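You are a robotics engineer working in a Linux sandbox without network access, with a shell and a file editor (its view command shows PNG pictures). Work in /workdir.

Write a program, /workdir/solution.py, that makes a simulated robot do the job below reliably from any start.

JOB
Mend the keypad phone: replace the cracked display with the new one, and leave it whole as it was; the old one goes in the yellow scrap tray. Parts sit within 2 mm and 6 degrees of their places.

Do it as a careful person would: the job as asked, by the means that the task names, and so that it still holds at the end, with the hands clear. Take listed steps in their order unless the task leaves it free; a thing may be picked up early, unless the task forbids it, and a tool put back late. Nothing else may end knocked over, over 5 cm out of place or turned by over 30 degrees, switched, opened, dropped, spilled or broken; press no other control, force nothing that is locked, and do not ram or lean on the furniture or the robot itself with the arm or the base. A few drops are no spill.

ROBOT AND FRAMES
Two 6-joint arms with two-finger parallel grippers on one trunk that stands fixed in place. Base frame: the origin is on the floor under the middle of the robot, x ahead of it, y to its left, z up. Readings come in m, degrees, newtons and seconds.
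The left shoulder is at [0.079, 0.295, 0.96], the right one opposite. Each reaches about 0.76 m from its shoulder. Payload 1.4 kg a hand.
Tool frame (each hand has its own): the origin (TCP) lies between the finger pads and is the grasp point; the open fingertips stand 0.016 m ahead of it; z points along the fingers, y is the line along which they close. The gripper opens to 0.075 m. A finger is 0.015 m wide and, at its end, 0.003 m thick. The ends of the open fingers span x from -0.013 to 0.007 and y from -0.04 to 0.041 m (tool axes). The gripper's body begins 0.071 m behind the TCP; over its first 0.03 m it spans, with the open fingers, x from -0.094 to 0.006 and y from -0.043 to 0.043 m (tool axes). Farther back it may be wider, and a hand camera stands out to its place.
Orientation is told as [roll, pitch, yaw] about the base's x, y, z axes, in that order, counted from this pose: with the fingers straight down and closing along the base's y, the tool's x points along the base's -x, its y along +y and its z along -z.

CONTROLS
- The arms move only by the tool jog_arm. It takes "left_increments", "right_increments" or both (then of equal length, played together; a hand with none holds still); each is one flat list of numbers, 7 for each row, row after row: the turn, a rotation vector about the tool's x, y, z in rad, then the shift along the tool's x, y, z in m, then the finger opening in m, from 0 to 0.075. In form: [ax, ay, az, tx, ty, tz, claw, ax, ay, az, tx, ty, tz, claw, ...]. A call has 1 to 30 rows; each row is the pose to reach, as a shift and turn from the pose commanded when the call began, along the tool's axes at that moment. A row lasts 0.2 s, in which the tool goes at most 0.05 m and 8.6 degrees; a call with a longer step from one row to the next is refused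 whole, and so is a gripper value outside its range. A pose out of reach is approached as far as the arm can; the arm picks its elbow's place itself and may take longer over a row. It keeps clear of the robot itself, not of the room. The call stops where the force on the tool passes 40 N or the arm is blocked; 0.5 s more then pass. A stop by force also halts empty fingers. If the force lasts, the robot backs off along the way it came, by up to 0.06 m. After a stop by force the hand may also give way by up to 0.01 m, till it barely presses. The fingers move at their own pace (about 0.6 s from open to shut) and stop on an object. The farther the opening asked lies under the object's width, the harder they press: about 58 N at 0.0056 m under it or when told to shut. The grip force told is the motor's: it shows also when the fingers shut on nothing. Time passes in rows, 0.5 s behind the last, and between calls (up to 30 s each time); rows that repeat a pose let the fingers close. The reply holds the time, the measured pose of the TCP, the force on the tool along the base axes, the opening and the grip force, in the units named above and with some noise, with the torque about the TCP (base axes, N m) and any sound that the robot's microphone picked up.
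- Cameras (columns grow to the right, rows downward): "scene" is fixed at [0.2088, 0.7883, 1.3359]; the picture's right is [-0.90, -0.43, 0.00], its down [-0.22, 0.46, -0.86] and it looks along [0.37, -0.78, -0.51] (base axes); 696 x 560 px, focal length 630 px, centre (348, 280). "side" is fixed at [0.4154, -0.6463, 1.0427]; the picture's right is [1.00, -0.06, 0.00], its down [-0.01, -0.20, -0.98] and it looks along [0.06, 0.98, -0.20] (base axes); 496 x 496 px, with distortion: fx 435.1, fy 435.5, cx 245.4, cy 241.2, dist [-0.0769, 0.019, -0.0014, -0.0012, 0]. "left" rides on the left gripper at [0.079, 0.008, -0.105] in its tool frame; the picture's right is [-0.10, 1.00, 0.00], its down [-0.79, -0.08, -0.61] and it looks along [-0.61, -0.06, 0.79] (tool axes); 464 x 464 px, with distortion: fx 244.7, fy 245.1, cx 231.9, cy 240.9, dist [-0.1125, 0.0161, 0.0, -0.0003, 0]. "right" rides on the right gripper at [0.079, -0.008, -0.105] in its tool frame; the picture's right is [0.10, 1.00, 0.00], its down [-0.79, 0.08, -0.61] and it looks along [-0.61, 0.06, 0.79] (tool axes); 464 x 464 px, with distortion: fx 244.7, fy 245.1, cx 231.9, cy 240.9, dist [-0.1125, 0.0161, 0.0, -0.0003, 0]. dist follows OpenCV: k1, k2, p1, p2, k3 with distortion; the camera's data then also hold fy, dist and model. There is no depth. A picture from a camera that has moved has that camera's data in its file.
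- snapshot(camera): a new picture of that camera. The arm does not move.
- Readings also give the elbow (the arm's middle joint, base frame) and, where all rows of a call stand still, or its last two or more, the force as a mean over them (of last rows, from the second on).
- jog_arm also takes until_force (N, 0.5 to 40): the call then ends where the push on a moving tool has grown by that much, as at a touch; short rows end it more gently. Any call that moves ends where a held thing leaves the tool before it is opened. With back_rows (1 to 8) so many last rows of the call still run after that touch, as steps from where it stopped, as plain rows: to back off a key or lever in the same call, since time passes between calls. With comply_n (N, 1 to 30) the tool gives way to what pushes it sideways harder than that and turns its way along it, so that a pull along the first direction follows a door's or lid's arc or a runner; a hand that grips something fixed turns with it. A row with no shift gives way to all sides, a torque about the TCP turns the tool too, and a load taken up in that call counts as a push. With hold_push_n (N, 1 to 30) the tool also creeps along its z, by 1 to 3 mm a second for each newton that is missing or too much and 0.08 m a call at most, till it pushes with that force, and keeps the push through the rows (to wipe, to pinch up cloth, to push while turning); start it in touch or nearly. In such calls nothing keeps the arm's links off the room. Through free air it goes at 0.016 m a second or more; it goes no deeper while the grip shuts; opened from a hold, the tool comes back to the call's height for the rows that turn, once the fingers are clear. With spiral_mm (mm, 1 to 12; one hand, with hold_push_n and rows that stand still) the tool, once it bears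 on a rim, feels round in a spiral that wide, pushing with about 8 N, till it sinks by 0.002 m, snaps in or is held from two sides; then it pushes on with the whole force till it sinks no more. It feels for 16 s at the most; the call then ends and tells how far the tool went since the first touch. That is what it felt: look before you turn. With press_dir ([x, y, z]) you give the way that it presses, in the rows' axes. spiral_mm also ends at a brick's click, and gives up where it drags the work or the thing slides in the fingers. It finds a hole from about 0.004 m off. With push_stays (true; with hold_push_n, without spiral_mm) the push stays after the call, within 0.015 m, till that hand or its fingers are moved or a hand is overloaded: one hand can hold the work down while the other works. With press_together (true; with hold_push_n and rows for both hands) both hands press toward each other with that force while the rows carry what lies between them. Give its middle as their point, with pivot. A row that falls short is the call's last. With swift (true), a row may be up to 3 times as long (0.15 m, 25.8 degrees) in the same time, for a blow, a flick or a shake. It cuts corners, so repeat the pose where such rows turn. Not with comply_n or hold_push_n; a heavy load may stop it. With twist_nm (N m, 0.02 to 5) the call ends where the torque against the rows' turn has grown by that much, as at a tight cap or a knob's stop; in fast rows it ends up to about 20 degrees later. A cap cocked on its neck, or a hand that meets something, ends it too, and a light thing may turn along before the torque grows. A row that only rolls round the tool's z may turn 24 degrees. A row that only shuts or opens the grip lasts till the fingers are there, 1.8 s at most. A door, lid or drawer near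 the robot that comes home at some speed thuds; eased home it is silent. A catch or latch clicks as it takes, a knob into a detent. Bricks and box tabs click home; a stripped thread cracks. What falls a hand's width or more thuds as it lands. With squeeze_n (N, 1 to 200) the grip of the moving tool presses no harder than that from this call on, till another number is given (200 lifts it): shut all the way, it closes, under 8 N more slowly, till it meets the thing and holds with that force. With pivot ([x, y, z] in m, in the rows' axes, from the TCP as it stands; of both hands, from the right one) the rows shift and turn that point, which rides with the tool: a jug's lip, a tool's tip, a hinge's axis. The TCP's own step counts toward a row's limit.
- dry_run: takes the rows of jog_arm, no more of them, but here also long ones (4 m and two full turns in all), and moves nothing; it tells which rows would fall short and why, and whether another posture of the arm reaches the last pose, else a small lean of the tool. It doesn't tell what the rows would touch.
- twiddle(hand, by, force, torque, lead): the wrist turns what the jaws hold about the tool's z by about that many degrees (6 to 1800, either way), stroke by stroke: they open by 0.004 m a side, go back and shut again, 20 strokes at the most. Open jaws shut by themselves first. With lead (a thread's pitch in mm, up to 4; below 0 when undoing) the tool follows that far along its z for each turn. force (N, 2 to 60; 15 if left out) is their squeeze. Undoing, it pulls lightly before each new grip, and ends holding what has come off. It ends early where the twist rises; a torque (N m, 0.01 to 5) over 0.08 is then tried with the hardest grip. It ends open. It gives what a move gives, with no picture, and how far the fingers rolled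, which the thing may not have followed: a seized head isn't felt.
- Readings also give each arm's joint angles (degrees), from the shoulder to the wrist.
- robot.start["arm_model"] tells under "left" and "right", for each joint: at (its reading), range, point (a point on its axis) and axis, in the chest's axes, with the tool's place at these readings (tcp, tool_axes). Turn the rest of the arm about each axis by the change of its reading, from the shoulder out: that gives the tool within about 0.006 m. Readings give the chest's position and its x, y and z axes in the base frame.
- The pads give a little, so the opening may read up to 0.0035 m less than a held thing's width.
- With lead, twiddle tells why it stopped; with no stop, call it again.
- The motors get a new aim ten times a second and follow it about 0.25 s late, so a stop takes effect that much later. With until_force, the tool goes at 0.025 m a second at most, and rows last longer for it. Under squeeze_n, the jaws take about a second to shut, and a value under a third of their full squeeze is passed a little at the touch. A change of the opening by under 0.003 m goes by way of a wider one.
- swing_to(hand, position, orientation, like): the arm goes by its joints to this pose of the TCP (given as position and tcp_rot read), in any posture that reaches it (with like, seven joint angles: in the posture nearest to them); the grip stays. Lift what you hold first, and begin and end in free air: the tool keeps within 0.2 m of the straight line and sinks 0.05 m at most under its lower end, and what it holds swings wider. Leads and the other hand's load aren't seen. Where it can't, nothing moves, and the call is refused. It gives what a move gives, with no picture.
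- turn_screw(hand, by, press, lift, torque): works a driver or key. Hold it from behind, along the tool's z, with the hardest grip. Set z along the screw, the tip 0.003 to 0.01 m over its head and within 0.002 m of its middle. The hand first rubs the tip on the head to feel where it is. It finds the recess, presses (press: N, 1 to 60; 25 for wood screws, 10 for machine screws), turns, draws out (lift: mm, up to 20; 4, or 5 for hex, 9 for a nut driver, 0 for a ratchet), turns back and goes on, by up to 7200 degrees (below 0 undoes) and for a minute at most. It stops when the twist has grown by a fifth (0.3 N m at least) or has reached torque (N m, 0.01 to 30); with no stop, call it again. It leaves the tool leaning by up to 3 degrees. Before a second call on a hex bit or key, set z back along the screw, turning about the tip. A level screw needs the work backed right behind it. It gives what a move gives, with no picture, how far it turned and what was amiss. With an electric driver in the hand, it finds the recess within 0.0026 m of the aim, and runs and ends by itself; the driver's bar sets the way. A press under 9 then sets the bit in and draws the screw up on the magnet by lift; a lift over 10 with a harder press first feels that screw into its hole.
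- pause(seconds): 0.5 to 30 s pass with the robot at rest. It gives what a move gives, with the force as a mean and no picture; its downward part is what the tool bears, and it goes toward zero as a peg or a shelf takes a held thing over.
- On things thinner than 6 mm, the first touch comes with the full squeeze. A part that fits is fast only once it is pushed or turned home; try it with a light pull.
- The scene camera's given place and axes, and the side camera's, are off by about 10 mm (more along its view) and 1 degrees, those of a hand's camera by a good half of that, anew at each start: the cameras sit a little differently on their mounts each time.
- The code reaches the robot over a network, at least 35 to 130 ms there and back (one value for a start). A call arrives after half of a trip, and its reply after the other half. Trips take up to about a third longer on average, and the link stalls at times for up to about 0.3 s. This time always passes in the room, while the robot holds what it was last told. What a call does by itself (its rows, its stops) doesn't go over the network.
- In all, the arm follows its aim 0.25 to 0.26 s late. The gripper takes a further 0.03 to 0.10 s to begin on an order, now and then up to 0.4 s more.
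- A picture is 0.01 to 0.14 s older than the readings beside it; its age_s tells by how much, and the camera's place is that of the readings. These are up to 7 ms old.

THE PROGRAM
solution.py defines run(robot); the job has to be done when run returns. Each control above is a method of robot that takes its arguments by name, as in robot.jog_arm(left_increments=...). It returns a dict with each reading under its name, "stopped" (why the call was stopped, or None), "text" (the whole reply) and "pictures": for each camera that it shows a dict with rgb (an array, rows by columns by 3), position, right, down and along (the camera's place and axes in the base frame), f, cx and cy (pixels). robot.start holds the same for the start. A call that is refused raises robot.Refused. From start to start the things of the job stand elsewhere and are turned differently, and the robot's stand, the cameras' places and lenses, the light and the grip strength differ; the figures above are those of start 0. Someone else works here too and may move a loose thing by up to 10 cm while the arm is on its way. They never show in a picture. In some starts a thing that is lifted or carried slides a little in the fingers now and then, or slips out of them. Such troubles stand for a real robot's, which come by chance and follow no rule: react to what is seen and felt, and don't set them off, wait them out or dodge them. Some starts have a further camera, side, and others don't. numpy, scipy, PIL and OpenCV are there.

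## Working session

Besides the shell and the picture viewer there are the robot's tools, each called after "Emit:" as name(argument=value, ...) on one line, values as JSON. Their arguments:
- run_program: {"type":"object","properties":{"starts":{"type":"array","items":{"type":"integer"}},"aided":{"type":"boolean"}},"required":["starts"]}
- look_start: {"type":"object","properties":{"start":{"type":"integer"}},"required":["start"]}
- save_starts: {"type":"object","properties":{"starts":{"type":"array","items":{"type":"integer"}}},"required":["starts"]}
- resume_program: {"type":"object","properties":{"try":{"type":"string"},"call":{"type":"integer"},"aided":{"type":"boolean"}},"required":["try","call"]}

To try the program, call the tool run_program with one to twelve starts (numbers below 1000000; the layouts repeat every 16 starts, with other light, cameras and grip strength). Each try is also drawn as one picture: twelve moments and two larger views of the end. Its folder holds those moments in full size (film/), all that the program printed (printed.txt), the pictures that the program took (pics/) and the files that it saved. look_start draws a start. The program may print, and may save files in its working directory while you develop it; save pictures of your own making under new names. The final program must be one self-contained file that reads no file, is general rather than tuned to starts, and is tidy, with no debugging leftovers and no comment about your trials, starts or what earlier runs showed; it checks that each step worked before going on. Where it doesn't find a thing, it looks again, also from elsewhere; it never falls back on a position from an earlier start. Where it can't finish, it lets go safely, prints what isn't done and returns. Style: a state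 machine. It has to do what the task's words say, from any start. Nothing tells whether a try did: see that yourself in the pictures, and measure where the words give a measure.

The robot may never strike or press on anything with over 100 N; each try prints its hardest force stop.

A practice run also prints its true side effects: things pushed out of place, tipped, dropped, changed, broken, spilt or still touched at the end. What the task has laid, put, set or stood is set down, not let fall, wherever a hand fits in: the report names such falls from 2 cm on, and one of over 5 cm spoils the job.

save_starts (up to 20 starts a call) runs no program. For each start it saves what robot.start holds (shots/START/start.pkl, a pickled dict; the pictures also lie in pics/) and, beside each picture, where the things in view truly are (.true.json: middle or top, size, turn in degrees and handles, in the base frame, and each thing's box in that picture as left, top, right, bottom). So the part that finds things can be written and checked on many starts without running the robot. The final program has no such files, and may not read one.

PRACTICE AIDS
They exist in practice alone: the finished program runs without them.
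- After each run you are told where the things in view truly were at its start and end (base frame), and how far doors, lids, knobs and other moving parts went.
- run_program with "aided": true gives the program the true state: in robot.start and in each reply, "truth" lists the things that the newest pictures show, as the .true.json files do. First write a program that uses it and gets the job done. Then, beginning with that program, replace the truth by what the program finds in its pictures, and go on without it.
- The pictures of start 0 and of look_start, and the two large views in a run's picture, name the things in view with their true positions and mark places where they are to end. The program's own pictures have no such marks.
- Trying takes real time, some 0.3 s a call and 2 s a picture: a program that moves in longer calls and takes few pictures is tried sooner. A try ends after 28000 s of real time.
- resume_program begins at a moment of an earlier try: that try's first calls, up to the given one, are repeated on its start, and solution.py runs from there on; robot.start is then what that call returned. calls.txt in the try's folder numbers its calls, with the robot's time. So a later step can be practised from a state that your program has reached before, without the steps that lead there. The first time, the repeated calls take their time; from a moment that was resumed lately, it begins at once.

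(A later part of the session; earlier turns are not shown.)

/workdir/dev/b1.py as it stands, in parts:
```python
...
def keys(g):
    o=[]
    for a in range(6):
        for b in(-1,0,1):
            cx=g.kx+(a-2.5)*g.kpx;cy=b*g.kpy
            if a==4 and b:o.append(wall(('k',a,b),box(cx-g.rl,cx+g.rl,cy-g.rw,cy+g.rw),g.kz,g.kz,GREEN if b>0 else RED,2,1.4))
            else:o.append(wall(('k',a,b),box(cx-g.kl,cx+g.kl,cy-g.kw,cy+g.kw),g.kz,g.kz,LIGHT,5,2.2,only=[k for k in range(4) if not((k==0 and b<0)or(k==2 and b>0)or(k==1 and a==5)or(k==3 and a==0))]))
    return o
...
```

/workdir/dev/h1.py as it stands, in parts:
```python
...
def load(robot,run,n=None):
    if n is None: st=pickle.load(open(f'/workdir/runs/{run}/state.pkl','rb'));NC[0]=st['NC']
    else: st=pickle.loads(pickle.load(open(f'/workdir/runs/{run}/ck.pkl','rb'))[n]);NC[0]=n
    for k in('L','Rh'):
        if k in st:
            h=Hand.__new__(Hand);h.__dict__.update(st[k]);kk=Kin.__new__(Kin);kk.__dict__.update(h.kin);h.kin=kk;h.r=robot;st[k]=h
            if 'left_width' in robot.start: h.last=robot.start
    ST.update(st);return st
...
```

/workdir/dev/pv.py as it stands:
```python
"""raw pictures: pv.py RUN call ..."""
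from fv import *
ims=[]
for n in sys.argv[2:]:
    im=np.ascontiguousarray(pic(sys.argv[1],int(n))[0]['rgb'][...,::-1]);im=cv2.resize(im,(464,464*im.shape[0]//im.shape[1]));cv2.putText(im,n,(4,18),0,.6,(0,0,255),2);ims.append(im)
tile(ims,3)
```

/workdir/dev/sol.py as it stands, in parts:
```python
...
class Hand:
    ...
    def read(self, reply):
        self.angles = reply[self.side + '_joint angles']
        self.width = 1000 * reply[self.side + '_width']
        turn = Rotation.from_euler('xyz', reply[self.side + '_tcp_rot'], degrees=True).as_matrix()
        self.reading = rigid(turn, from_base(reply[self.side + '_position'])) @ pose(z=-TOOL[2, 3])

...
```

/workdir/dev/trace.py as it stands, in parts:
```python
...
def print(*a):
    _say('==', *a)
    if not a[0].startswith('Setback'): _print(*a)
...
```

```bash
cd /workdir && sed -n 830,1260p dev/sol.py
```

```text
    def spot(self, view, fixture):
        """Look for a fixture all over the picture."""
        mask = view.without([self.hand.holding] if self.hand.holding else [])
        for guess in view.patches(*fixture.patch):
            seen = view.locate(fixture.shape, guess, FAR, fixture.shape.radius / 2, 90, mask=mask, share=.4, sure=1)
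            if seen is not None:
                eye, ray = view.pose[:3, 3], (seen - view.pose)[:3, 3]
                fixture.pose = pose(*(eye - ray * eye[2] / ray[2]), yaw_of(seen))
                return True
        return False

    def wide_views(self):
        """Views of the whole bench, each from another place."""
        for camera in ('scene', 'side'):
            if camera in self.link.gains:
                yield View(self.link.picture(camera), self.link.gains[camera])
        for y in (150, 330, -30, -200):
            outlook = pose(370, y, 180)
            hands = [self.hand] if self.hand.holding else self.hands
            hand = next((hand for hand in hands if hand.reaches(outlook)), None)
            if hand:
                self.use(hand)
                self.travel(outlook)
                yield hand.view()

    def look(self, widely=False):
        """Take a picture with the working hand, and find the held part and the nearest fixture in it."""
        hand = self.hand
        view = hand.view()
        if hand.holding:
            self.see_held(view, hand.holding)
        fixture = self.nearest_fixture(hand.pose)
        mask = view.without(self.placed_parts())
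        for area in WIDE_AREAS if widely else CLOSE_AREAS:
            seen = view.locate(fixture.shape, fixture.pose, NEAR, *area, mask=mask)
            if seen is not None:
                fixture.pose = hand.level(view, seen)
                return view, fixture
        return view, None

    def see_held(self, view, part):
        seen = view.locate(part.shape, part.pose, HELD, 15, 4, heights(0, -3, 3))
        if seen is not None:
            part.put(self.hand, seen)

    def see_part(self, view, slack=LYING, reach=6, turn=4, rests=FLAT):
        """Find the part that is in turn. One that is fast in the phone is best told by the vice."""
        part = self.part
        seen = view.locate(part.shape, part.pose, slack, reach, turn, rests, view.without(self.loose_parts()))
        if seen is not None and not (part.fast and np.abs(apply(seen - part.pose, part.shape.corners)).max() < 4):
            part.put(self.nearest_fixture(seen), seen)
        return seen is not None

    def see_lost(self, view, centre):
        """Find the part anywhere round centre, however it lies."""
        part, mask = self.part, view.without(self.loose_parts())
        for shape in part.sides:
            seen = view.locate(shape, centre, FALLEN, 120, 180, shape.rests(), mask, share=.7, sure=.9,
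                               allow=lambda frame: shape.check(view, frame) and self.may_lie(frame))
            if seen is not None:
                part.shape = shape
                part.put(self.nearest_fixture(seen), seen)
                return True
        return False

    def may_lie(self, frame):
        """Whether the part would rest on something, and short of the leaflet with its pictures of the parts."""
        gap = self.gap(apply(frame, grid(*self.part.shape.size[:2] - 8)))
        return -6 - self.part.shape.size[2] < gap < 6 and frame[0, 3] < self.extent()[1] + 20

    def seat_error(self):
        return untwist(inv(self.vice.pose @ self.part.seat) @ self.part.pose)

    def grip_error(self):
        return (inv(self.part.pose) @ self.hand.pose - self.grip)[:3, 3]

    def arrived(self):
        """Whether the part lies where this step wants it; in the phone, its catch must have snapped and held."""
        fixture, place = self.steps[0].fixture, self.part.pose
        if fixture is self.vice:
            return self.link.catches > 0 and (np.abs(self.seat_error()) < (2, 2, 3.5, 4, 4, 4)).all()
        if fixture is self.mat:
            return apart(place, self.goals()[0]) < 15
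        inside = np.abs((inv(fixture.pose) @ place)[:2, 3]) < fixture.shape.size[:2] / 2 - 15
        return inside.all() and place[2, 3] < 15

    # ---- moving

    def clearance(self, frame):
        return HIGH if self.vice.pose is None or self.vice.distance(frame) < 45 else LOW

    def above(self, frame):
        return raised(frame, max(22, self.clearance(frame) - frame[2, 3]))

    def travel(self, goal):
        """Rise clear, then go to goal on a low way that passes over everything."""
        hand = self.hand
        lack = self.clearance(hand.pose) - hand.pose[2, 3]
        if lack > 6:
            hand.move(raised(hand.pose, lack))
        hand.follow([raised(p, max(0, self.clearance(p) - p[2, 3])) for p in line(hand.pose, goal, 22)])

    def withdraw(self):
        hand = self.hand
        if apart(hand.pose, hand.home) > 30:
            hand.move(raised(hand.pose, max(0, HIGH - hand.pose[2, 3])))
            self.travel(hand.home)

    def use(self, hand):
        if hand is not self.hand:
            self.withdraw()
            self.hand = hand

    def release(self):
        """Note that the hand no longer bears its part."""
        part, self.hand.holding = self.hand.holding, None
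        part.put(self.nearest_fixture(part.pose), part.pose)

    def let_go(self):
        """Open while the hand still pushes, since the least pull may undo a catch."""
        hand, part = self.hand, self.hand.holding
        self.release()
        hand.grip(part.hold.leaving)
        hand.anchor_aim()
        hand.move(self.above(hand.pose), 5)

    # ---- planning

    def perches(self):
        """The part's place on the ribbed mat, if it has one."""
        ribs = {self.frame: pose(0, RIBS[1].y, 13.6), self.cover: pose(0, RIBS[2].y, 10.5)}
        return [self.mat.pose @ ribs[self.part]] if self.part in ribs else []

    def goals(self):
        """The poses in which the part may end this step. In the tray its nose is up where the reach calls for it."""
        fixture = self.steps[0].fixture
        if fixture is self.tray:
            return [rigid(hand.bearing(fixture.pose), fixture.pose[:3, 3])
                    @ pose(-12, 0, 6 + 18 * np.sin(np.radians(pitch)), 0, -pitch)
                    for pitch, hand in product(range(0, 37, 4), self.hands)]
        return self.perches() if fixture is self.mat else [fixture.pose @ self.part.seat]

    def free_places(self):
        """Poses on flat ground, among the things on the bench, with room for the part and the fingers."""
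        room, front = grid(*self.part.shape.size[:2] + (36, 44)), self.extent()[0] + self.part.shape.radius
        middle = (self.part.pose + self.steps[0].fixture.pose) / 2
        spots = [self.vice.pose @ pose(x, y) for x in range(-160, 21, 20) for y in range(-330, 331, 30)]
        spots = sorted((spot for spot in spots if spot[0, 3] > front), key=lambda spot: apart(spot, middle))
        places = self.perches()
        for yaw in (0, 50, -50, 90, -90):
            turned = (spot @ pose(yaw=yaw) for spot in spots)
            places += islice((place for place in turned if self.gap(apply(place, room)) > -3), 20)
        return places

    def drawback(self, hold):
        """Grows with how far the fingers would run into things, and with the hold's misses so far."""
        tips = fingers(hold.coming).edges[:, :3]
        clash = -self.gap(apply(self.part.pose @ grip_pose(hold), tips))
        return max(clash, 0) + 1.1 * self.misses.count(hold) + 2 * self.part.holds.index(hold)

    def workable(self, hand, frame, margin):
        return hand.reaches(frame, margin) and hand.reaches(self.above(frame), margin)

    def fitting(self, choices, places, margin):
        """Those grips that work with the part at one of the places."""
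        return (c for c in choices if any(self.workable(c.hand, place @ c.grip, margin) for place in places))

    def choices(self, hold):
        hands = sorted(self.hands, key=lambda hand: hand is not self.hand)
        return [Choice(tilt, hand, grip_pose(hold, tilt, turn)) for tilt, hand, turn in product(TILTS, hands, (0, 180))]

    def choose_way(self, hold, margin):
        """The least tilted grip for the whole way, else the best one to a stopover, and that place."""
        part, goals = self.part, self.goals()
        takes = list(self.fitting(self.choices(hold), [part.pose], margin))
        if hold is part.holds[0] or self.steps[0].fixture is not self.vice:
            for choice in self.fitting(takes, goals, margin):
                return choice, None
        gives, ways = list(self.fitting(self.choices(part.holds[0]), goals, margin)), []
        for place in self.free_places() if takes and gives else ():
            first, second = (next(self.fitting(some, [place], margin), None) for some in (takes, gives))
            if first and second:
                ways.append((abs(first.tilt) + abs(second.tilt), first, place))
        return min(ways, key=lambda way: way[0])[1:] if ways else None

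    def stop_at(self, place):
        fixture = None if place is None else self.nearest_fixture(place)
        self.stopover = fixture and (fixture, inv(fixture.pose) @ place)

    def goal(self):
        """Where the held part is to go, or None if this hand cannot bring it there."""
        goals = [self.stopover[0].pose @ self.stopover[1]] if self.stopover else self.goals()
        return next((goal for margin in self.margins for goal in goals
                     if self.workable(self.hand, goal @ inv(self.part.offset), margin)), None)

    # ---- states

    def survey(self):
        pictures = self.link.robot.start['pictures']
        views = [hand.view(pictures[hand.side]) for hand in self.hands]
        views.append(View(pictures['scene'], self.link.gains['scene']))
        for hand in self.hands:
            hand.anchor_aim()
        self.hand = self.hands[1]
        self.use(self.hands[0])
        missing = [f for f in self.fixtures if not any(self.spot(view, f) for view in views)]
        for view in self.wide_views() if missing else ():
            missing = [f for f in missing if not self.spot(view, f)]
            if not missing:
                break
        if missing:
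            print('Not found:', ', '.join(f.name for f in missing))
            return self.finish
        self.vice.shape = VICE
        for part in (self.cover, self.frame, self.old):
            part.fasten(self.vice)
        square = pose(*self.spares.pose[:2, 3], 14, (yaw_of(self.spares.pose) + 45) % 90 - 45)
        self.new.put(self.spares, square)
        return self.plan

    def plan(self):
        part = self.part
        self.tries += 1
        if self.tries > MOST_TRIES:
            return self.finish
        if part is self.new and part.shape is DISPLAY_BACK:
            print(f'The {part.name} lies face down.')
            return self.finish
        holds = part.holds[:1] if part.fast else sorted(part.holds, key=self.drawback)
        for hold, (rank, margin) in product(holds, enumerate(MARGINS)):
            way = self.choose_way(hold, margin)
            if way:
                (_, hand, self.grip), place = way
                part.hold, self.margins = hold, MARGINS[:rank + 2]
                self.stop_at(place)
                self.use(hand)
                return self.approach
        print(f'No hand reaches the {part.name} and its place.')
        return self.finish

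    def approach(self):
        hand, part = self.hand, self.part
        expected = part.pose
        hand.anchor_aim()
        hand.opening = part.hold.coming
        self.travel(raised(self.above(expected @ self.grip), 8))
        if not self.see_part(self.look(widely=True)[0], LYING, 25, 10, heights(0, 5, -5)):
            return self.search
        moved = untwist(inv(expected) @ part.pose)
        if norm(moved[:3]) > 30 or norm(moved[3:]) > 12:
            return self.plan
        return self.grasp if self.workable(hand, part.pose @ self.grip, self.margins[-1]) else self.plan

    def grasp(self):
        hand, part, hold = self.hand, self.part, self.part.hold
        self.misses.append(hold)
        for height in (12, 1.5):
            hand.creep(part.pose @ raised(self.grip, height))
            if not self.see_part(self.look()[0]):
                return self.search
        if (np.abs(self.grip_error()) > (5, max(3.5, abs(hold.coming - hold.width) / 2 - 1), 7)).any():
            return self.plan
        for _ in range(4):
            if self.grip_error()[2] > .7:
                hand.nudge(-.65 * self.grip_error()[2] * part.pose[:3, 2])
        if hold.least >= 0:
            hand.relax()
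        hand.grip(hold.asked, part.squeeze)
        if abs(hand.width - hold.width) < (1 if hold is part.holds[0] else 2.5):
            view, _ = self.look()
            if ((self.see_part(view, PINCHED) or self.see_part(view, FALLEN))
                    and hold.least < hold.depth + self.grip_error()[2] < hold.most):
                self.misses.clear()
                return self.lift
        hand.grip(hold.coming)
        return self.plan

    def lift(self):
        """Draw the part straight up, out of its catches if it has any."""
        hand, part = self.hand, self.part
        start, stride = hand.pose, 2 if part.fast else 3
        part.put(hand, part.pose)
        hand.holding = part
        hand.move(raised(start, 24), stride)
        for _ in range(4):
            if hand.pose[2, 3] > start[2, 3] + 10:
                return self.carry
            hand.nudge((0, 0, 10))
        self.let_go()
        return self.plan

    def carry(self):
        hand, part, fixture = self.hand, self.part, self.steps[0].fixture
        for _ in range(4):
            goal = self.goal()
            if goal is None:
                break
            self.travel(self.above(goal @ inv(part.offset)))
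            view, found = self.look(widely=True)
            if self.stopover:
                return self.set_down
            if found is not fixture:
                if not (self.spot(view, fixture) or any(self.spot(v, fixture) for v in self.wide_views())):
                    break
            elif self.goal() is not None and apart(self.goal(), part.pose) < 20:
                return self.seat if fixture is self.vice else self.set_down
        self.tries += 1
        self.stop_at(next((place for margin in self.margins for place in self.free_places()
                           if self.workable(hand, place @ inv(part.offset), margin)), None))
        return self.carry if self.stopover and self.tries < MOST_TRIES else self.finish

    def set_down(self):
        hand, part, fixture = self.hand, self.part, self.steps[0].fixture
        for height in (12, 0):
            goal = self.goal()
            if goal is None:
                raise Setback(f'the place for the {part.name} is out of reach')
            hand.creep(raised(goal, height) @ inv(part.offset))
            if height and self.look()[1] is not fixture and not self.stopover:
                raise Setback(f'the {fixture.name} is not where it was')
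        hand.touch_down()
        self.let_go()
        return self.inspect

    def seat(self):
        """Bring the part just over its seat, square and centred."""
        hand, part = self.hand, self.part
        lead = np.zeros(2)
        for _ in range(5):
            hand.creep(self.vice.pose @ part.seat @ pose(*lead, part.clear) @ inv(part.offset))
            found = self.look()[1]
            error = self.seat_error()
            if found is self.vice and norm(error[:2]) < 1.4 and abs(error[5]) < 1.5:
                return self.push_home
            lead = np.clip(lead - .4 * error[:2], -2, 2)
            hand.move(raised(hand.pose, part.clear + 16 - error[2]), 4)
        raise Setback(f'the {part.name} does not line up with its seat')

    def push_home(self):
        """Push until the catch snaps. Where it does not, the fingertips may be in the way: grip anew."""
        hand, part = self.hand, self.part
        if self.seat_error()[2] > 5:
            hand.creep(self.vice.pose @ part.seat @ inv(part.offset))
        for force in PUSHES:
            hand.press(force, 2)
            if self.link.catches > 0 or self.seat_error()[2] > 3:
                break
        if force > PUSHES[0]:
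            hand.press(PUSHES[0])
        if self.link.catches <= 0:
            self.look()
            if (np.abs(self.seat_error()) > (1.7, 1.7, 5, 5, 5, 2)).any():
                raise Setback(f'the {part.name} catches on its way down')
        self.let_go()
        return self.inspect

    def inspect(self):
        """Look at the part that was let go."""
        view, _ = self.look(widely=True)
        if not (self.see_part(view, LYING, 20, 15, heights(0, -5))
                or self.see_part(view, FALLEN, 40, 30, heights(0, -8))):
            return self.search
        return self.judge

    def judge(self):
        """Take the part up again unless it is where it belongs."""
        return self.advance if self.arrived() else self.plan

    def advance(self):
        if self.steps[0].fixture is self.vice:
            self.part.fasten(self.vice)
        self.steps.pop(0)
        self.tries, self.link.catches, self.stopover = 0, 0, None
        return self.plan if self.steps else self.finish

    def recover(self):
        """After a setback: go on if the part is still held, else look where it is."""
        if not self.part.base:
            return self.survey
        if self.hand.holding and self.hand.still_holds():
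            return self.carry
        if self.hand.holding:
            self.release()
        return self.search

    def search(self):
        """Look for the part from higher up, from several sides of the place where it was last."""
        part = self.part
        last = pose(*part.pose[:2, 3], 0, yaw_of(part.pose))
        for x, y in ((0, 0), (0, 90), (0, -90), (-90, 0), (80, 0)):
            centre = pose(x, y) @ last
            outlooks = [pose(centre[0, 3] - back, centre[1, 3], 90, 0, -tilt)
                        for back, tilt in ((0, 0), (20, 10), (40, 20), (80, 25), (140, 25))]
            choice = next(((h, o) for o in outlooks for h in (self.hand, *self.hands) if h.reaches(o)), None)
            if choice:
                self.use(choice[0])
                self.travel(choice[1])
                self.hand.grip(75)
                if self.see_lost(self.look(widely=True)[0], centre):
                    return self.judge
        print(f'The {part.name} is not to be found.')
        return self.finish

    def finish(self):
        """Put down what is still held and take the hand away."""
        if self.hand.holding:
            self.hand.touch_down()
            self.let_go()
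        self.withdraw()
        return None


def run(robot):
    Job(robot).run()
```

```bash
cd /workdir && ls runs/034_start60 | head; grep -n -E "^ *(89|9[0-6]) " runs/034_start60/calls.txt | cut -c1-400; python3 dev/pv.py 034_start60 90 97
```

```text
calls.txt
film
film.png
log.pkl
pics
printed.txt
say.txt
solution.py
89:89 147.9 s jog_arm
90:90 148.0 s snapshot
91:91 149.2 s jog_arm
92:92 155.0 s jog_arm
93:93 156.6 s jog_arm
94:94 158.7 s swing_to
95:95 160.0 s jog_arm
96:96 161.0 s jog_arm
```

View /tmp/a.png

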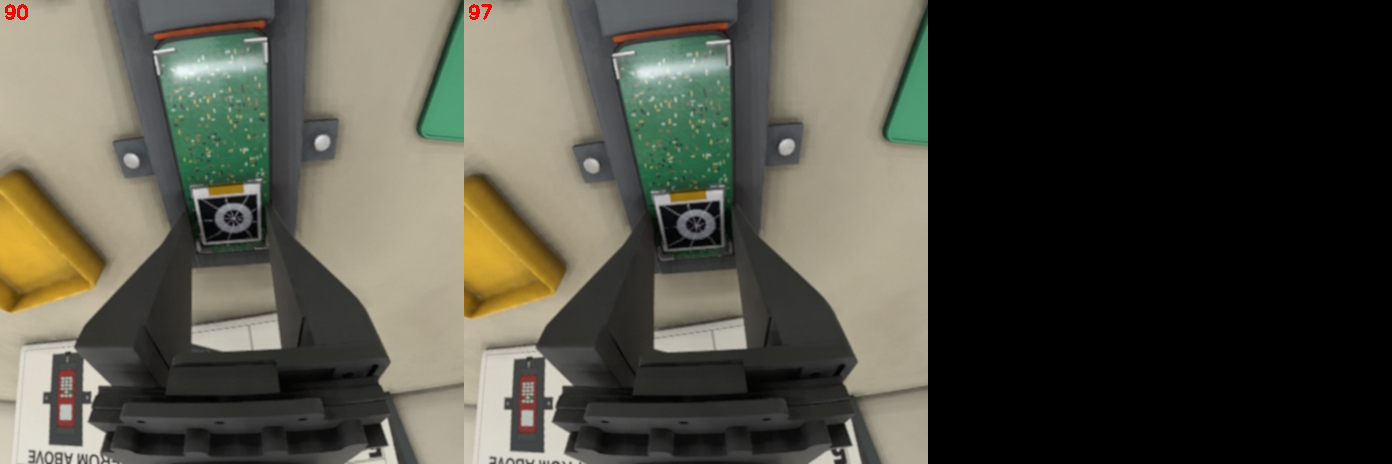

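```bash
cd /workdir && cat dev/trace.py; python3 - <<'E'
import pickle
L=pickle.load(open('runs/034_start60/log.pkl','rb'))
print(type(L),len(L))
for k in (90,91,92,93):
    e=L[k]
    print(k, type(e), (list(e.keys()) if isinstance(e,dict) else [type(x) for x in e]))
E
```

```text
# ======== dev tracing
import sys as _sys, pickle as _pickle, time as _time
np.set_printoptions(precision=1, suppress=True, linewidth=220)
_LOG, _N, _J = [], [0], []
def _say(*a):
    with open('say.txt', 'a') as f: _print(*a, file=f)
_print = print
def print(*a):
    _say('==', *a)
    if not a[0].startswith('Setback'): _print(*a)
def _wrap(name):
    f = getattr(Job, name)
    def g(self):
        _say('==', name, self.part.name if self.steps else ''); return f(self)
    setattr(Job, name, g)
for _n in 'survey plan approach grasp lift carry set_down seat push_home inspect advance recover search finish'.split(): _wrap(_n)
def _who():
    f, o = _sys._getframe(2), []
    while f and f.f_code.co_name != 'run':
        if not f.f_code.co_name.startswith(('_', '<')) and f.f_code.co_name not in ('send', 'follow'): o.append(f.f_code.co_name)
        f = f.f_back
    return '.'.join(o[::-1][-2:])
def _six(T): return np.r_[T[:3, 3], Rotation.from_matrix(T[:3, :3]).as_euler('xyz', degrees=True)].round(1)
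_call = Link.call
def _c(self, name, **k):
    _N[0] += 1
    try: r = _call(self, name, **k)
    except Exception as e:
        _say(_N[0], 'REFUSED', name, e); raise
    self.last = r
    h = [l for l in r['text'].splitlines() if 'heard' in l or 'out of reach' in l]
    if h or r.get('stopped'): _say('   !!', _N[0], name, h, r.get('stopped'))
    if name == 'swing_to': _say(_N[0], 'swing', np.array(k['position']) * 1000, np.array(k['orientation']), '->', np.array(r[k['hand'] + '_position']) * 1000, r[k['hand'] + '_tcp_rot'], r['time_s'])
    if r.get('truth'): _LOG.append(dict(kind='truth', n=_N[0], truth=r['truth']))
    return r
Link.call = _c
_send, _follow = Hand.send, Hand.follow
def _f(self, path, fine=False):
    self._goal = path[-1]; self._q0 = self.joints
    _follow(self, path, fine)
def _s(self, aims, **k):
    g = self.__dict__.pop('_goal', None); w = _who()
    try: _send(self, aims, **k)
    finally:
        r = self.link.last
        if self.side + '_wrist_force' in r:
            _say(_N[0], self.side[0], w, 't', r['time_s'], _six(self.pose), '' if g is None else 'err ' + str(_six(inv(levelled(g)) @ self.pose)[:3] - _six(inv(levelled(g)) @ g)[:3]), 'lag', (self.reading - self.aim)[:3, 3], 'F', r[self.side + '_wrist_force'], 'w', round(self.width, 1), 'el', round(self.angles[3]))
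            if g is not None: _LOG.append(dict(kind='move', n=_N[0], who=w, side=self.side, q0=self._q0, q=self.joints, qg=self.solve(g, self.joints), qa=self.arm.inverse(self.aim, self.joints), rows=len(aims)))
Hand.send, Hand.follow = _s, _f
_locate, _fit = View.locate, View.fit
_FITS = []
def _ft(self, *a):
    r = _fit(self, *a); _FITS.append(r); return r
def _l(self, shape, guess, slack, reach=0, turn=0, heights=FLAT, mask=None, allow=None, **k):
    k.update(mask=mask, allow=allow)
    _FITS.clear(); t = _time.time(); r = _locate(self, shape, guess, slack, reach, turn, heights, **k)
    b = next((s for s in _FITS if s.pose is r), None) or max(_FITS, key=lambda s: 3 * s.matched - s.shown)
    name = next((n for n, v in globals().items() if v is shape), 'fingers')
    _say('     ', _N[0], name, 'reach', reach, 'OK' if r is not None else 'FAIL', f'{b.matched}/{b.shown}' + ('' if b.even else ' uneven') + f' x{len(_FITS)}', 'd', _six(inv(guess) @ b.pose), round(_time.time() - t, 1))
    _LOG.append(dict(kind='fit', n=_N[0], name=name, cam=self.pose.copy(), guess=guess, pose=b.pose, ok=r is not None, slack=slack, mask=np.packbits((self.mask if k.get('mask') is None else k['mask']) > 0), matched=b.matched, shown=b.shown))
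    return r
View.locate, View.fit = _l, _ft
_se = Job.seat_error
def _e(self):
    r = _se(self); _say('      seat error', r); return r
Job.seat_error = _e
_sp = Job.see_part
def _p(self, *a, **k):
    r = _sp(self, *a, **k)
    if self.grip is not None and r: _say('      hand in part', _six(inv(self.part.pose) @ self.hand.pose), 'grip', _six(self.grip), 'rise', round(self.hand.rise, 1), 'lean', _six(rigid(self.hand.lean, 0))[3:])
    return r
Job.see_part = _p
_sh = Job.see_held
def _h(self, view, part):
    _sh(self, view, part); _say('      held', _six(inv(part.offset)))
Job.see_held = _h
_sl = Job.see_lost
def _lo(self, *a):
    r = _sl(self, *a); p = self.part
    if r: _say('== FOUND', 'BACK' if p.shape is DISPLAY_BACK else '', p.base.name[:6], _six(p.offset).round().astype(int).tolist())
    return r
Job.see_lost = _lo
_ap = Job.approach
def _a(self):
    p = self.part; _say('      hold', p.holds.index(p.hold), [round(self.drawback(h), 1) for h in p.holds], self.hand.side, _six(self.grip), 'stop', self.stopover and (self.stopover[0].name, _six(self.stopover[1])))
    if p.hold is not p.holds[0]: _say('== ALT')
    return _ap(self)
Job.approach = _a
def run(robot):
    try:
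        _J.append(Job(robot)); _J[0].run()
    except Exception:
        import traceback; _say(traceback.format_exc()); raise
    finally:
        _pickle.dump(_LOG, open('log.pkl', 'wb'))
MOST_TRIES = 10
<class 'list'> 183
90 <class 'dict'> ['kind', 'n', 'who', 'side', 'q0', 'q', 'qg', 'qa', 'rows']
91 <class 'dict'> ['kind', 'n', 'who', 'side', 'q0', 'q', 'qg', 'qa', 'rows']
92 <class 'dict'> ['kind', 'n', 'name', 'cam', 'guess', 'pose', 'ok', 'slack', 'mask', 'matched', 'shown']
93 <class 'dict'> ['kind', 'n', 'name', 'cam', 'guess', 'pose', 'ok', 'slack', 'mask', 'matched', 'shown']
```

```bash
cd /workdir && grep -n "==" runs/034_start64/say.txt | awk -F: '{print $1": "$2}' | sed -n '18,75p' | tr '\n' ';' | cut -c1-2500; echo; python3 - <<'E'
import re
for s in (64,69):
    L=open(f'/workdir/runs/034_start{s}/say.txt').read().splitlines()
    on=False
    for l in L:
        if l.startswith('== carry cracked'): on=True
        if l.startswith('== advance cracked'): break
        if on and (l.startswith('==') or 'hold ' in l or 'hand in' in l or 'OLD_' in l or 'TRAY' in l or 'touch_down' in l or 'let_go.grip' in l):
            print(s, re.sub(' +',' ',l)[:150])
E
```

```text
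115: == plan cracked display;117: == approach cracked display;124: == grasp cracked display;138: == lift cracked display;140: == carry cracked display;145: == set_down cracked display;157: == inspect cracked display;161: == plan cracked display;163: == approach cracked display;169: == grasp cracked display;184: == lift cracked display;186: == carry cracked display;192: == set_down cracked display;204: == inspect cracked display;208: == plan cracked display;212: == approach cracked display;218: == grasp cracked display;233: == lift cracked display;235: == carry cracked display;241: == set_down cracked display;253: == inspect cracked display;257: == advance cracked display;258: == plan new display;262: == approach new display;268: == grasp new display;282: == plan new display;284: == approach new display;291: == grasp new display;308: == lift new display;310: == carry new display;316: == seat new display;322: == push_home new display;329: == inspect new display;334: == advance new display;335: == plan display frame;337: == approach display frame;343: == grasp display frame;357: == lift display frame;359: == carry display frame;365: == seat display frame;383: == push_home display frame;391: == inspect display frame;396: == advance display frame;397: == plan cover;399: == approach cover;405: == grasp cover;413: == search cover;419: == FOUND  ribbed [-1, 79, 9, 0, 0, 0];420: == plan cover;422: == approach cover;428: == grasp cover;444: == lift cover;446: == carry cover;452: == seat cover;464: == push_home cover;472: == inspect cover;477: == advance cover;478: == finish ;

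64 == carry cracked display
64  69 OLD_DISPLAY reach 15 OK 59/68 x1 d [-0.9 -0.1 1.4 0.1 -0.6 -0.2] 0.1
64 == set_down cracked display
64  71 OLD_DISPLAY reach 15 OK 66/70 x1 d [ 0.4 -0.1 -0.4 -0.2 -0. 0.1] 0.0
64 73 l touch_down.press t 160.8 [425.3 68.3 -0.4 0.1 -15.1 -53.1] lag [ 8.8 -6.3 10. ] F [1.0, -1.7, 3.2] w 32.8 el 94
64 74 l touch_down.press t 161.9 [424.8 67.8 -0.8 0.1 -15.1 -53.2] lag [11.6 -8.2 13.3] F [1.1, 0.0, 3.7] w 32.8 el 94
64 76 l let_go.grip t 164.7 [425. 67.6 -0.3 0.1 -15.1 -53.2] lag [-1. 0.6 -0.9] F [-1.6, 1.3, 1.1] w 38.9 el 94
64 == inspect cracked display
64  79 OLD_DISPLAY reach 20 OK 118/118 x1 d [ 0.9 1.7 -0.3 0. -1.6 0.3] 0.1
64  hand in part [ -3.9 -1. 48.1 -0.4 -13.8 0. ] grip [ 0. 0. 3.5 0. -16. 0. ] rise -4.7 lean [-0.6 -0.4 0. ]
64 == plan cracked display
64  hold 0 [np.float64(1.1), np.float64(3.6)] left [0. 0. 1.7 0. 0. 0. ] stop ('spares mat', array([ 19.2, 84.8, 0. , 0. , 0. , -26.7]))
64 == approach cracked display
64  82 OLD_DISPLAY reach 25 OK 118/118 x1 d [ 1.6 0. -0.9 -0. -0.3 -0. ] 0.1
64  hand in part [-0.3 0.9 60.7 0.6 0.2 -0.2] grip [0. 0. 1.7 0. 0. 0. ] rise -4.9 lean [-0.2 -0.9 -0. ]
64 == grasp cracked display
64  84 OLD_DISPLAY reach 6 OK 118/118 x1 d [-1. 0.1 -0. -0.2 -0. 0.1] 0.1
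64  hand in part [-0.1 -0.7 13.8 0.4 0.4 -0. ] grip [0. 0. 1.7 0. 0. 0. ] rise -4.8 lean [-0.1 -0.7 -0. ]
64  86 OLD_DISPLAY reach 6 OK 118/118 x1 d [-0.1 0. 0. -0.3 0.1 -0.1] 0.1
64  hand in part [ 1.7 -0.7 3.8 0.5 -0.3 -0.2] grip [0. 0. 1.7 0. 0. 0. ] rise -4.3 lean [-0.2 -0.6 -0. ]
64  90 OLD_DISPLAY reach 6 OK 80/81 x1 d [-0.5 -1.1 0.6 0. 0. 0. ] 0.1
64  hand in part [ 1.6 0.1 0.7 0.4 -0.3 -0.2] grip [0. 0. 1.7 0. 0. 0. ] rise -4.4 lean [-0.1 -0.7 -0. ]
64 == lift cracked display
64 == carry cracked display
64  94 OLD_DISPLAY reach 15 OK 62/81 x4 d [ 0.2 -0. -0.1 0.1 -0.8 0. ] 0.2
64 == set_down cracked display
64  96 OLD_DISPLAY reach 15 OK 77/80 x1 d [-0.3 0. 0.2 -0. 0.8 0. ] 0.0
64 98 l touch_down.press t 223.5 [430.6 64.4 -2.4 0.6 -0.5 -3.8] lag [ 2.7 -2.5 10.3] F [1.8, -1.1, 3.2] w 33.0 el 66
64 99 l touch_down.press t 224.5 [430.5 65. -2.8 0.6 -0.4 -3.7] lag [ 2.9 -3. 13.8] F [0.7, 0.2, 5.7] w 33.0 el 66
64 101 l let_go.grip t 227.2 [430.2 65.5 -1.6 0.7 -0.3 -3.8] lag [-0.6 0.9 -0.2] F [0.6, -0.4, 0.0] w 39.0 el 66
64 == inspect cracked display
64  104 OLD_DISPLAY reach 20 OK 118/118 x1 d [ 1.2 -0.7 -1. -0.1 -0.6 -0.1] 0.0
64  hand in part [ 0.5 3.2 47. 1. 0.8 -0.1] grip [0. 0. 1.7 0. 0. 0. ] rise -5.5 lean [ 0.2 -1. -0. ]
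64 == plan cracked display
64  hold 0 [np.float64(1.5), np.float64(3.8)] right [ 0. 0. 3.5 0. -16. 0. ] stop None
64 == approach cracked display
64  109 OLD_DISPLAY reach 25 OK 118/118 x1 d [-0.3 0.9 0.7 -0.5 -0. -0.6] 0.0
64  hand in part [ 2.2 -6.2 54.2 -1.6 -15.6 -1.8] grip [ 0. 0. 3.5 0. -16. 0. ] rise -5.8 lean [-1.4 1.7 -0. ]
64 == grasp cracked display
64  111 OLD_DISPLAY reach 6 OK 118/118 x1 d [-0.8 0.6 0.3 -0.2 0.3 0. ] 0.0
64  hand in part [ 0.9 -0.9 15.4 0.1 -16.3 -0.1] grip [ 0. 0. 3.5 0. -16. 0. ] rise -6.1 lean [-1.3 1.8 -0. ]
64  113 OLD_DISPLAY reach 6 OK 118/118 x1 d [-0.3 -0.1 -0.4 -0.2 -0.2 0.2] 0.0
64  hand in part [ 0.2 0.7 6.1 0.3 -16.3 0.2] grip [ 0. 0. 3.5 0. -16. 0. ] rise -6.7 lean [-1.5 1.7 -0. ]
64  117 OLD_DISPLAY reach 6 OK 77/77 x1 d [ 0.1 2.7 0.6 -0. 0.1 -0.2] 0.0
64  hand in part [ 1.1 -0.1 2.2 0.4 -16.3 0.3] grip [ 0. 0. 3.5 0. -16. 0. ] rise -6.5 lean [-1.4 1.7 -0. ]
64 == lift cracked display
64 == carry cracked display
64  121 OLD_DISPLAY reach 15 OK 61/75 x4 d [ 0. 0. 0.4 0.1 -1.9 -0.2] 0.3
64  121 TRAY reach 35 OK 77/77 x1 d [ 1.4 0.1 -4.2 -0.1 0.8 1. ] 0.0
64 == set_down cracked display
64  123 OLD_DISPLAY reach 15 OK 70/73 x1 d [-1.2 -0. 0.7 -0.2 1.9 -0.3] 0.0
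64  123 TRAY reach 8 OK 82/82 x1 d [-1. 1.1 0.4 -0.5 0.3 -0.2] 0.0
64 125 r touch_down.press t 271.1 [579.3 -29.7 10.7 0. -31.9 28.6] lag [22.5 11.9 28.5] F [0.8, 0.5, 4.1] w 33.0 el 64
64 126 r touch_down.press t 271.9 [579.3 -29.6 10.4 0. -32. 28.6] lag [24.2 12.9 30.2] F [2.5, 1.6, 5.6] w 33.0 el 64
64 128 r let_go.grip t 276.5 [581.7 -29. 14.2 0. -32.5 28.4] lag [ 0.1 -0.6 0.6] F [-0.6, -0.6, -0.4] w 38.9 el 64
64 == inspect cracked display
64  131 TRAY reach 35 OK 89/89 x1 d [-0.1 -0.4 2. -0.1 0.2 -0. ] 0.0
64  131 OLD_DISPLAY reach 20 OK 85/118 x7 d [-3.6 -0.2 -6.7 -0.8 0.7 -0.9] 0.4
64  hand in part [ 12.7 -0.2 34.9 1.4 -16.8 1.5] grip [ 0. 0. 3.5 0. -16. 0. ] rise -5.0 lean [-1.2 0.3 -0. ]
69 == carry cracked display
69  71 OLD_DISPLAY reach 15 OK 56/74 x4 d [-0.2 0. 0.6 -0.1 -1.4 0.1] 0.7
69 == set_down cracked display
69  73 OLD_DISPLAY reach 15 OK 73/73 x1 d [-0. -0. -0.2 0. 0.7 -0.1] 0.1
69 75 l touch_down.press t 153.0 [429. 4.4 3.5 -0.2 -7.6 -3.9] lag [ 7.5 -7.7 15.5] F [1.4, -0.8, 4.8] w 33.0 el 68
69 77 l let_go.grip t 156.2 [429.7 3.5 4.7 -0.3 -7.8 -3.8] lag [-0. -0.1 -0.4] F [-0.3, -0.9, -0.8] w 38.5 el 68
69 == inspect cracked display
69  80 OLD_DISPLAY reach 20 OK 118/118 x1 d [-0.4 0.3 -2.7 -3.8 -0.4 1.1] 0.0
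69  hand in part [-0.4 -2.2 57.8 4.1 -6.6 -1.4] grip [ 0. 0. 2.6 0. -8. 0. ] rise -4.2 lean [ 0.2 1. -0. ]
69 == plan cracked display
69  hold 0 [np.float64(0.0), 2.0] right [ 0. 0. 2.6 0. -8. 0. ] stop None
69 == approach cracked display
69  85 OLD_DISPLAY reach 25 OK 118/118 x1 d [-0. -0.1 0.1 -1.9 -0.7 -0.4] 0.0
69  hand in part [ 1.3 -21.4 66.5 0.3 -4.8 -0.9] grip [ 0. 0. 2.6 0. -8. 0. ] rise -4.4 lean [0.2 3.1 0. ]
69 == grasp cracked display
69  87 OLD_DISPLAY reach 6 OK 118/118 x1 d [ 0.2 -0.3 0.1 -0.8 0.3 -0. ] 0.2
69  hand in part [ 0.7 -1.6 14.7 0.8 -7.5 -0.1] grip [ 0. 0. 2.6 0. -8. 0. ] rise -5.1 lean [0.6 3.5 0. ]
69  89 OLD_DISPLAY reach 6 OK 118/118 x1 d [-0.1 -0.2 0.3 -0.1 0. 0. ] 0.1
69  hand in part [ 1.7 0.5 6.1 0.5 -8.3 -0.3] grip [ 0. 0. 2.6 0. -8. 0. ] rise -4.9 lean [0.7 3.4 0. ]
69  94 OLD_DISPLAY reach 6 OK 73/73 x1 d [ 1.9 2. 0.4 0.2 0.1 -0.3] 0.1
69  hand in part [ 0.4 -0.1 2.1 0.5 -8.6 0.3] grip [ 0. 0. 2.6 0. -8. 0. ] rise -5.0 lean [0.7 3.2 0. ]
69 == lift cracked display
69 == carry cracked display
69  98 OLD_DISPLAY reach 15 OK 63/74 x1 d [-0.1 -0. 0.6 -0.1 -1.7 0.1] 0.2
69  98 TRAY reach 35 OK 80/80 x4 d [-21. 14.3 2.1 1.2 0.5 0.4] 0.3
69  100 OLD_DISPLAY reach 15 OK 73/73 x1 d [-0.2 0. -0.3 0.1 1.6 0.1] 0.0
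69  100 TRAY reach 35 OK 74/74 x1 d [ 0.3 1.3 0.5 0. -0.1 0.2] 0.0
69 == set_down cracked display
69  102 OLD_DISPLAY reach 15 OK 73/73 x1 d [ 0.1 0. -0.1 0.2 0.2 -0. ] 0.2
69  102 TRAY reach 8 OK 72/72 x1 d [-0.7 -0.4 -1.7 -0.1 0. -0.1] 0.1
69 104 r touch_down.press t 201.1 [ 584. -130.1 8.5 0.3 -20.2 18. ] lag [17.8 5.2 20.5] F [2.9, 1.5, 4.7] w 33.0 el 60
69 105 r touch_down.press t 202.1 [ 583.8 -130.1 8. 0.3 -20.1 18.1] lag [20. 6.7 23.5] F [1.2, 2.1, 5.8] w 33.0 el 60
69 107 r let_go.grip t 206.0 [ 585.4 -130. 10. 0.2 -20.6 18.1] lag [-0.3 -0.5 -0.5] F [-0.9, -1.5, 0.5] w 39.3 el 61
69 == inspect cracked display
69  110 TRAY reach 35 OK 76/76 x1 d [ 0.3 -1.7 1.3 -0.1 0.2 -0.1] 0.1
69  110 OLD_DISPLAY reach 20 OK 118/118 x7 d [ 0.6 1.3 -4.5 0.1 9.3 0.2] 0.9
69  hand in part [ -1.9 0.1 37.9 0.2 -17.5 0.1] grip [ 0. 0. 2.6 0. -8. 0. ] rise -6.8 lean [-0.4 2.6 -0. ]
```

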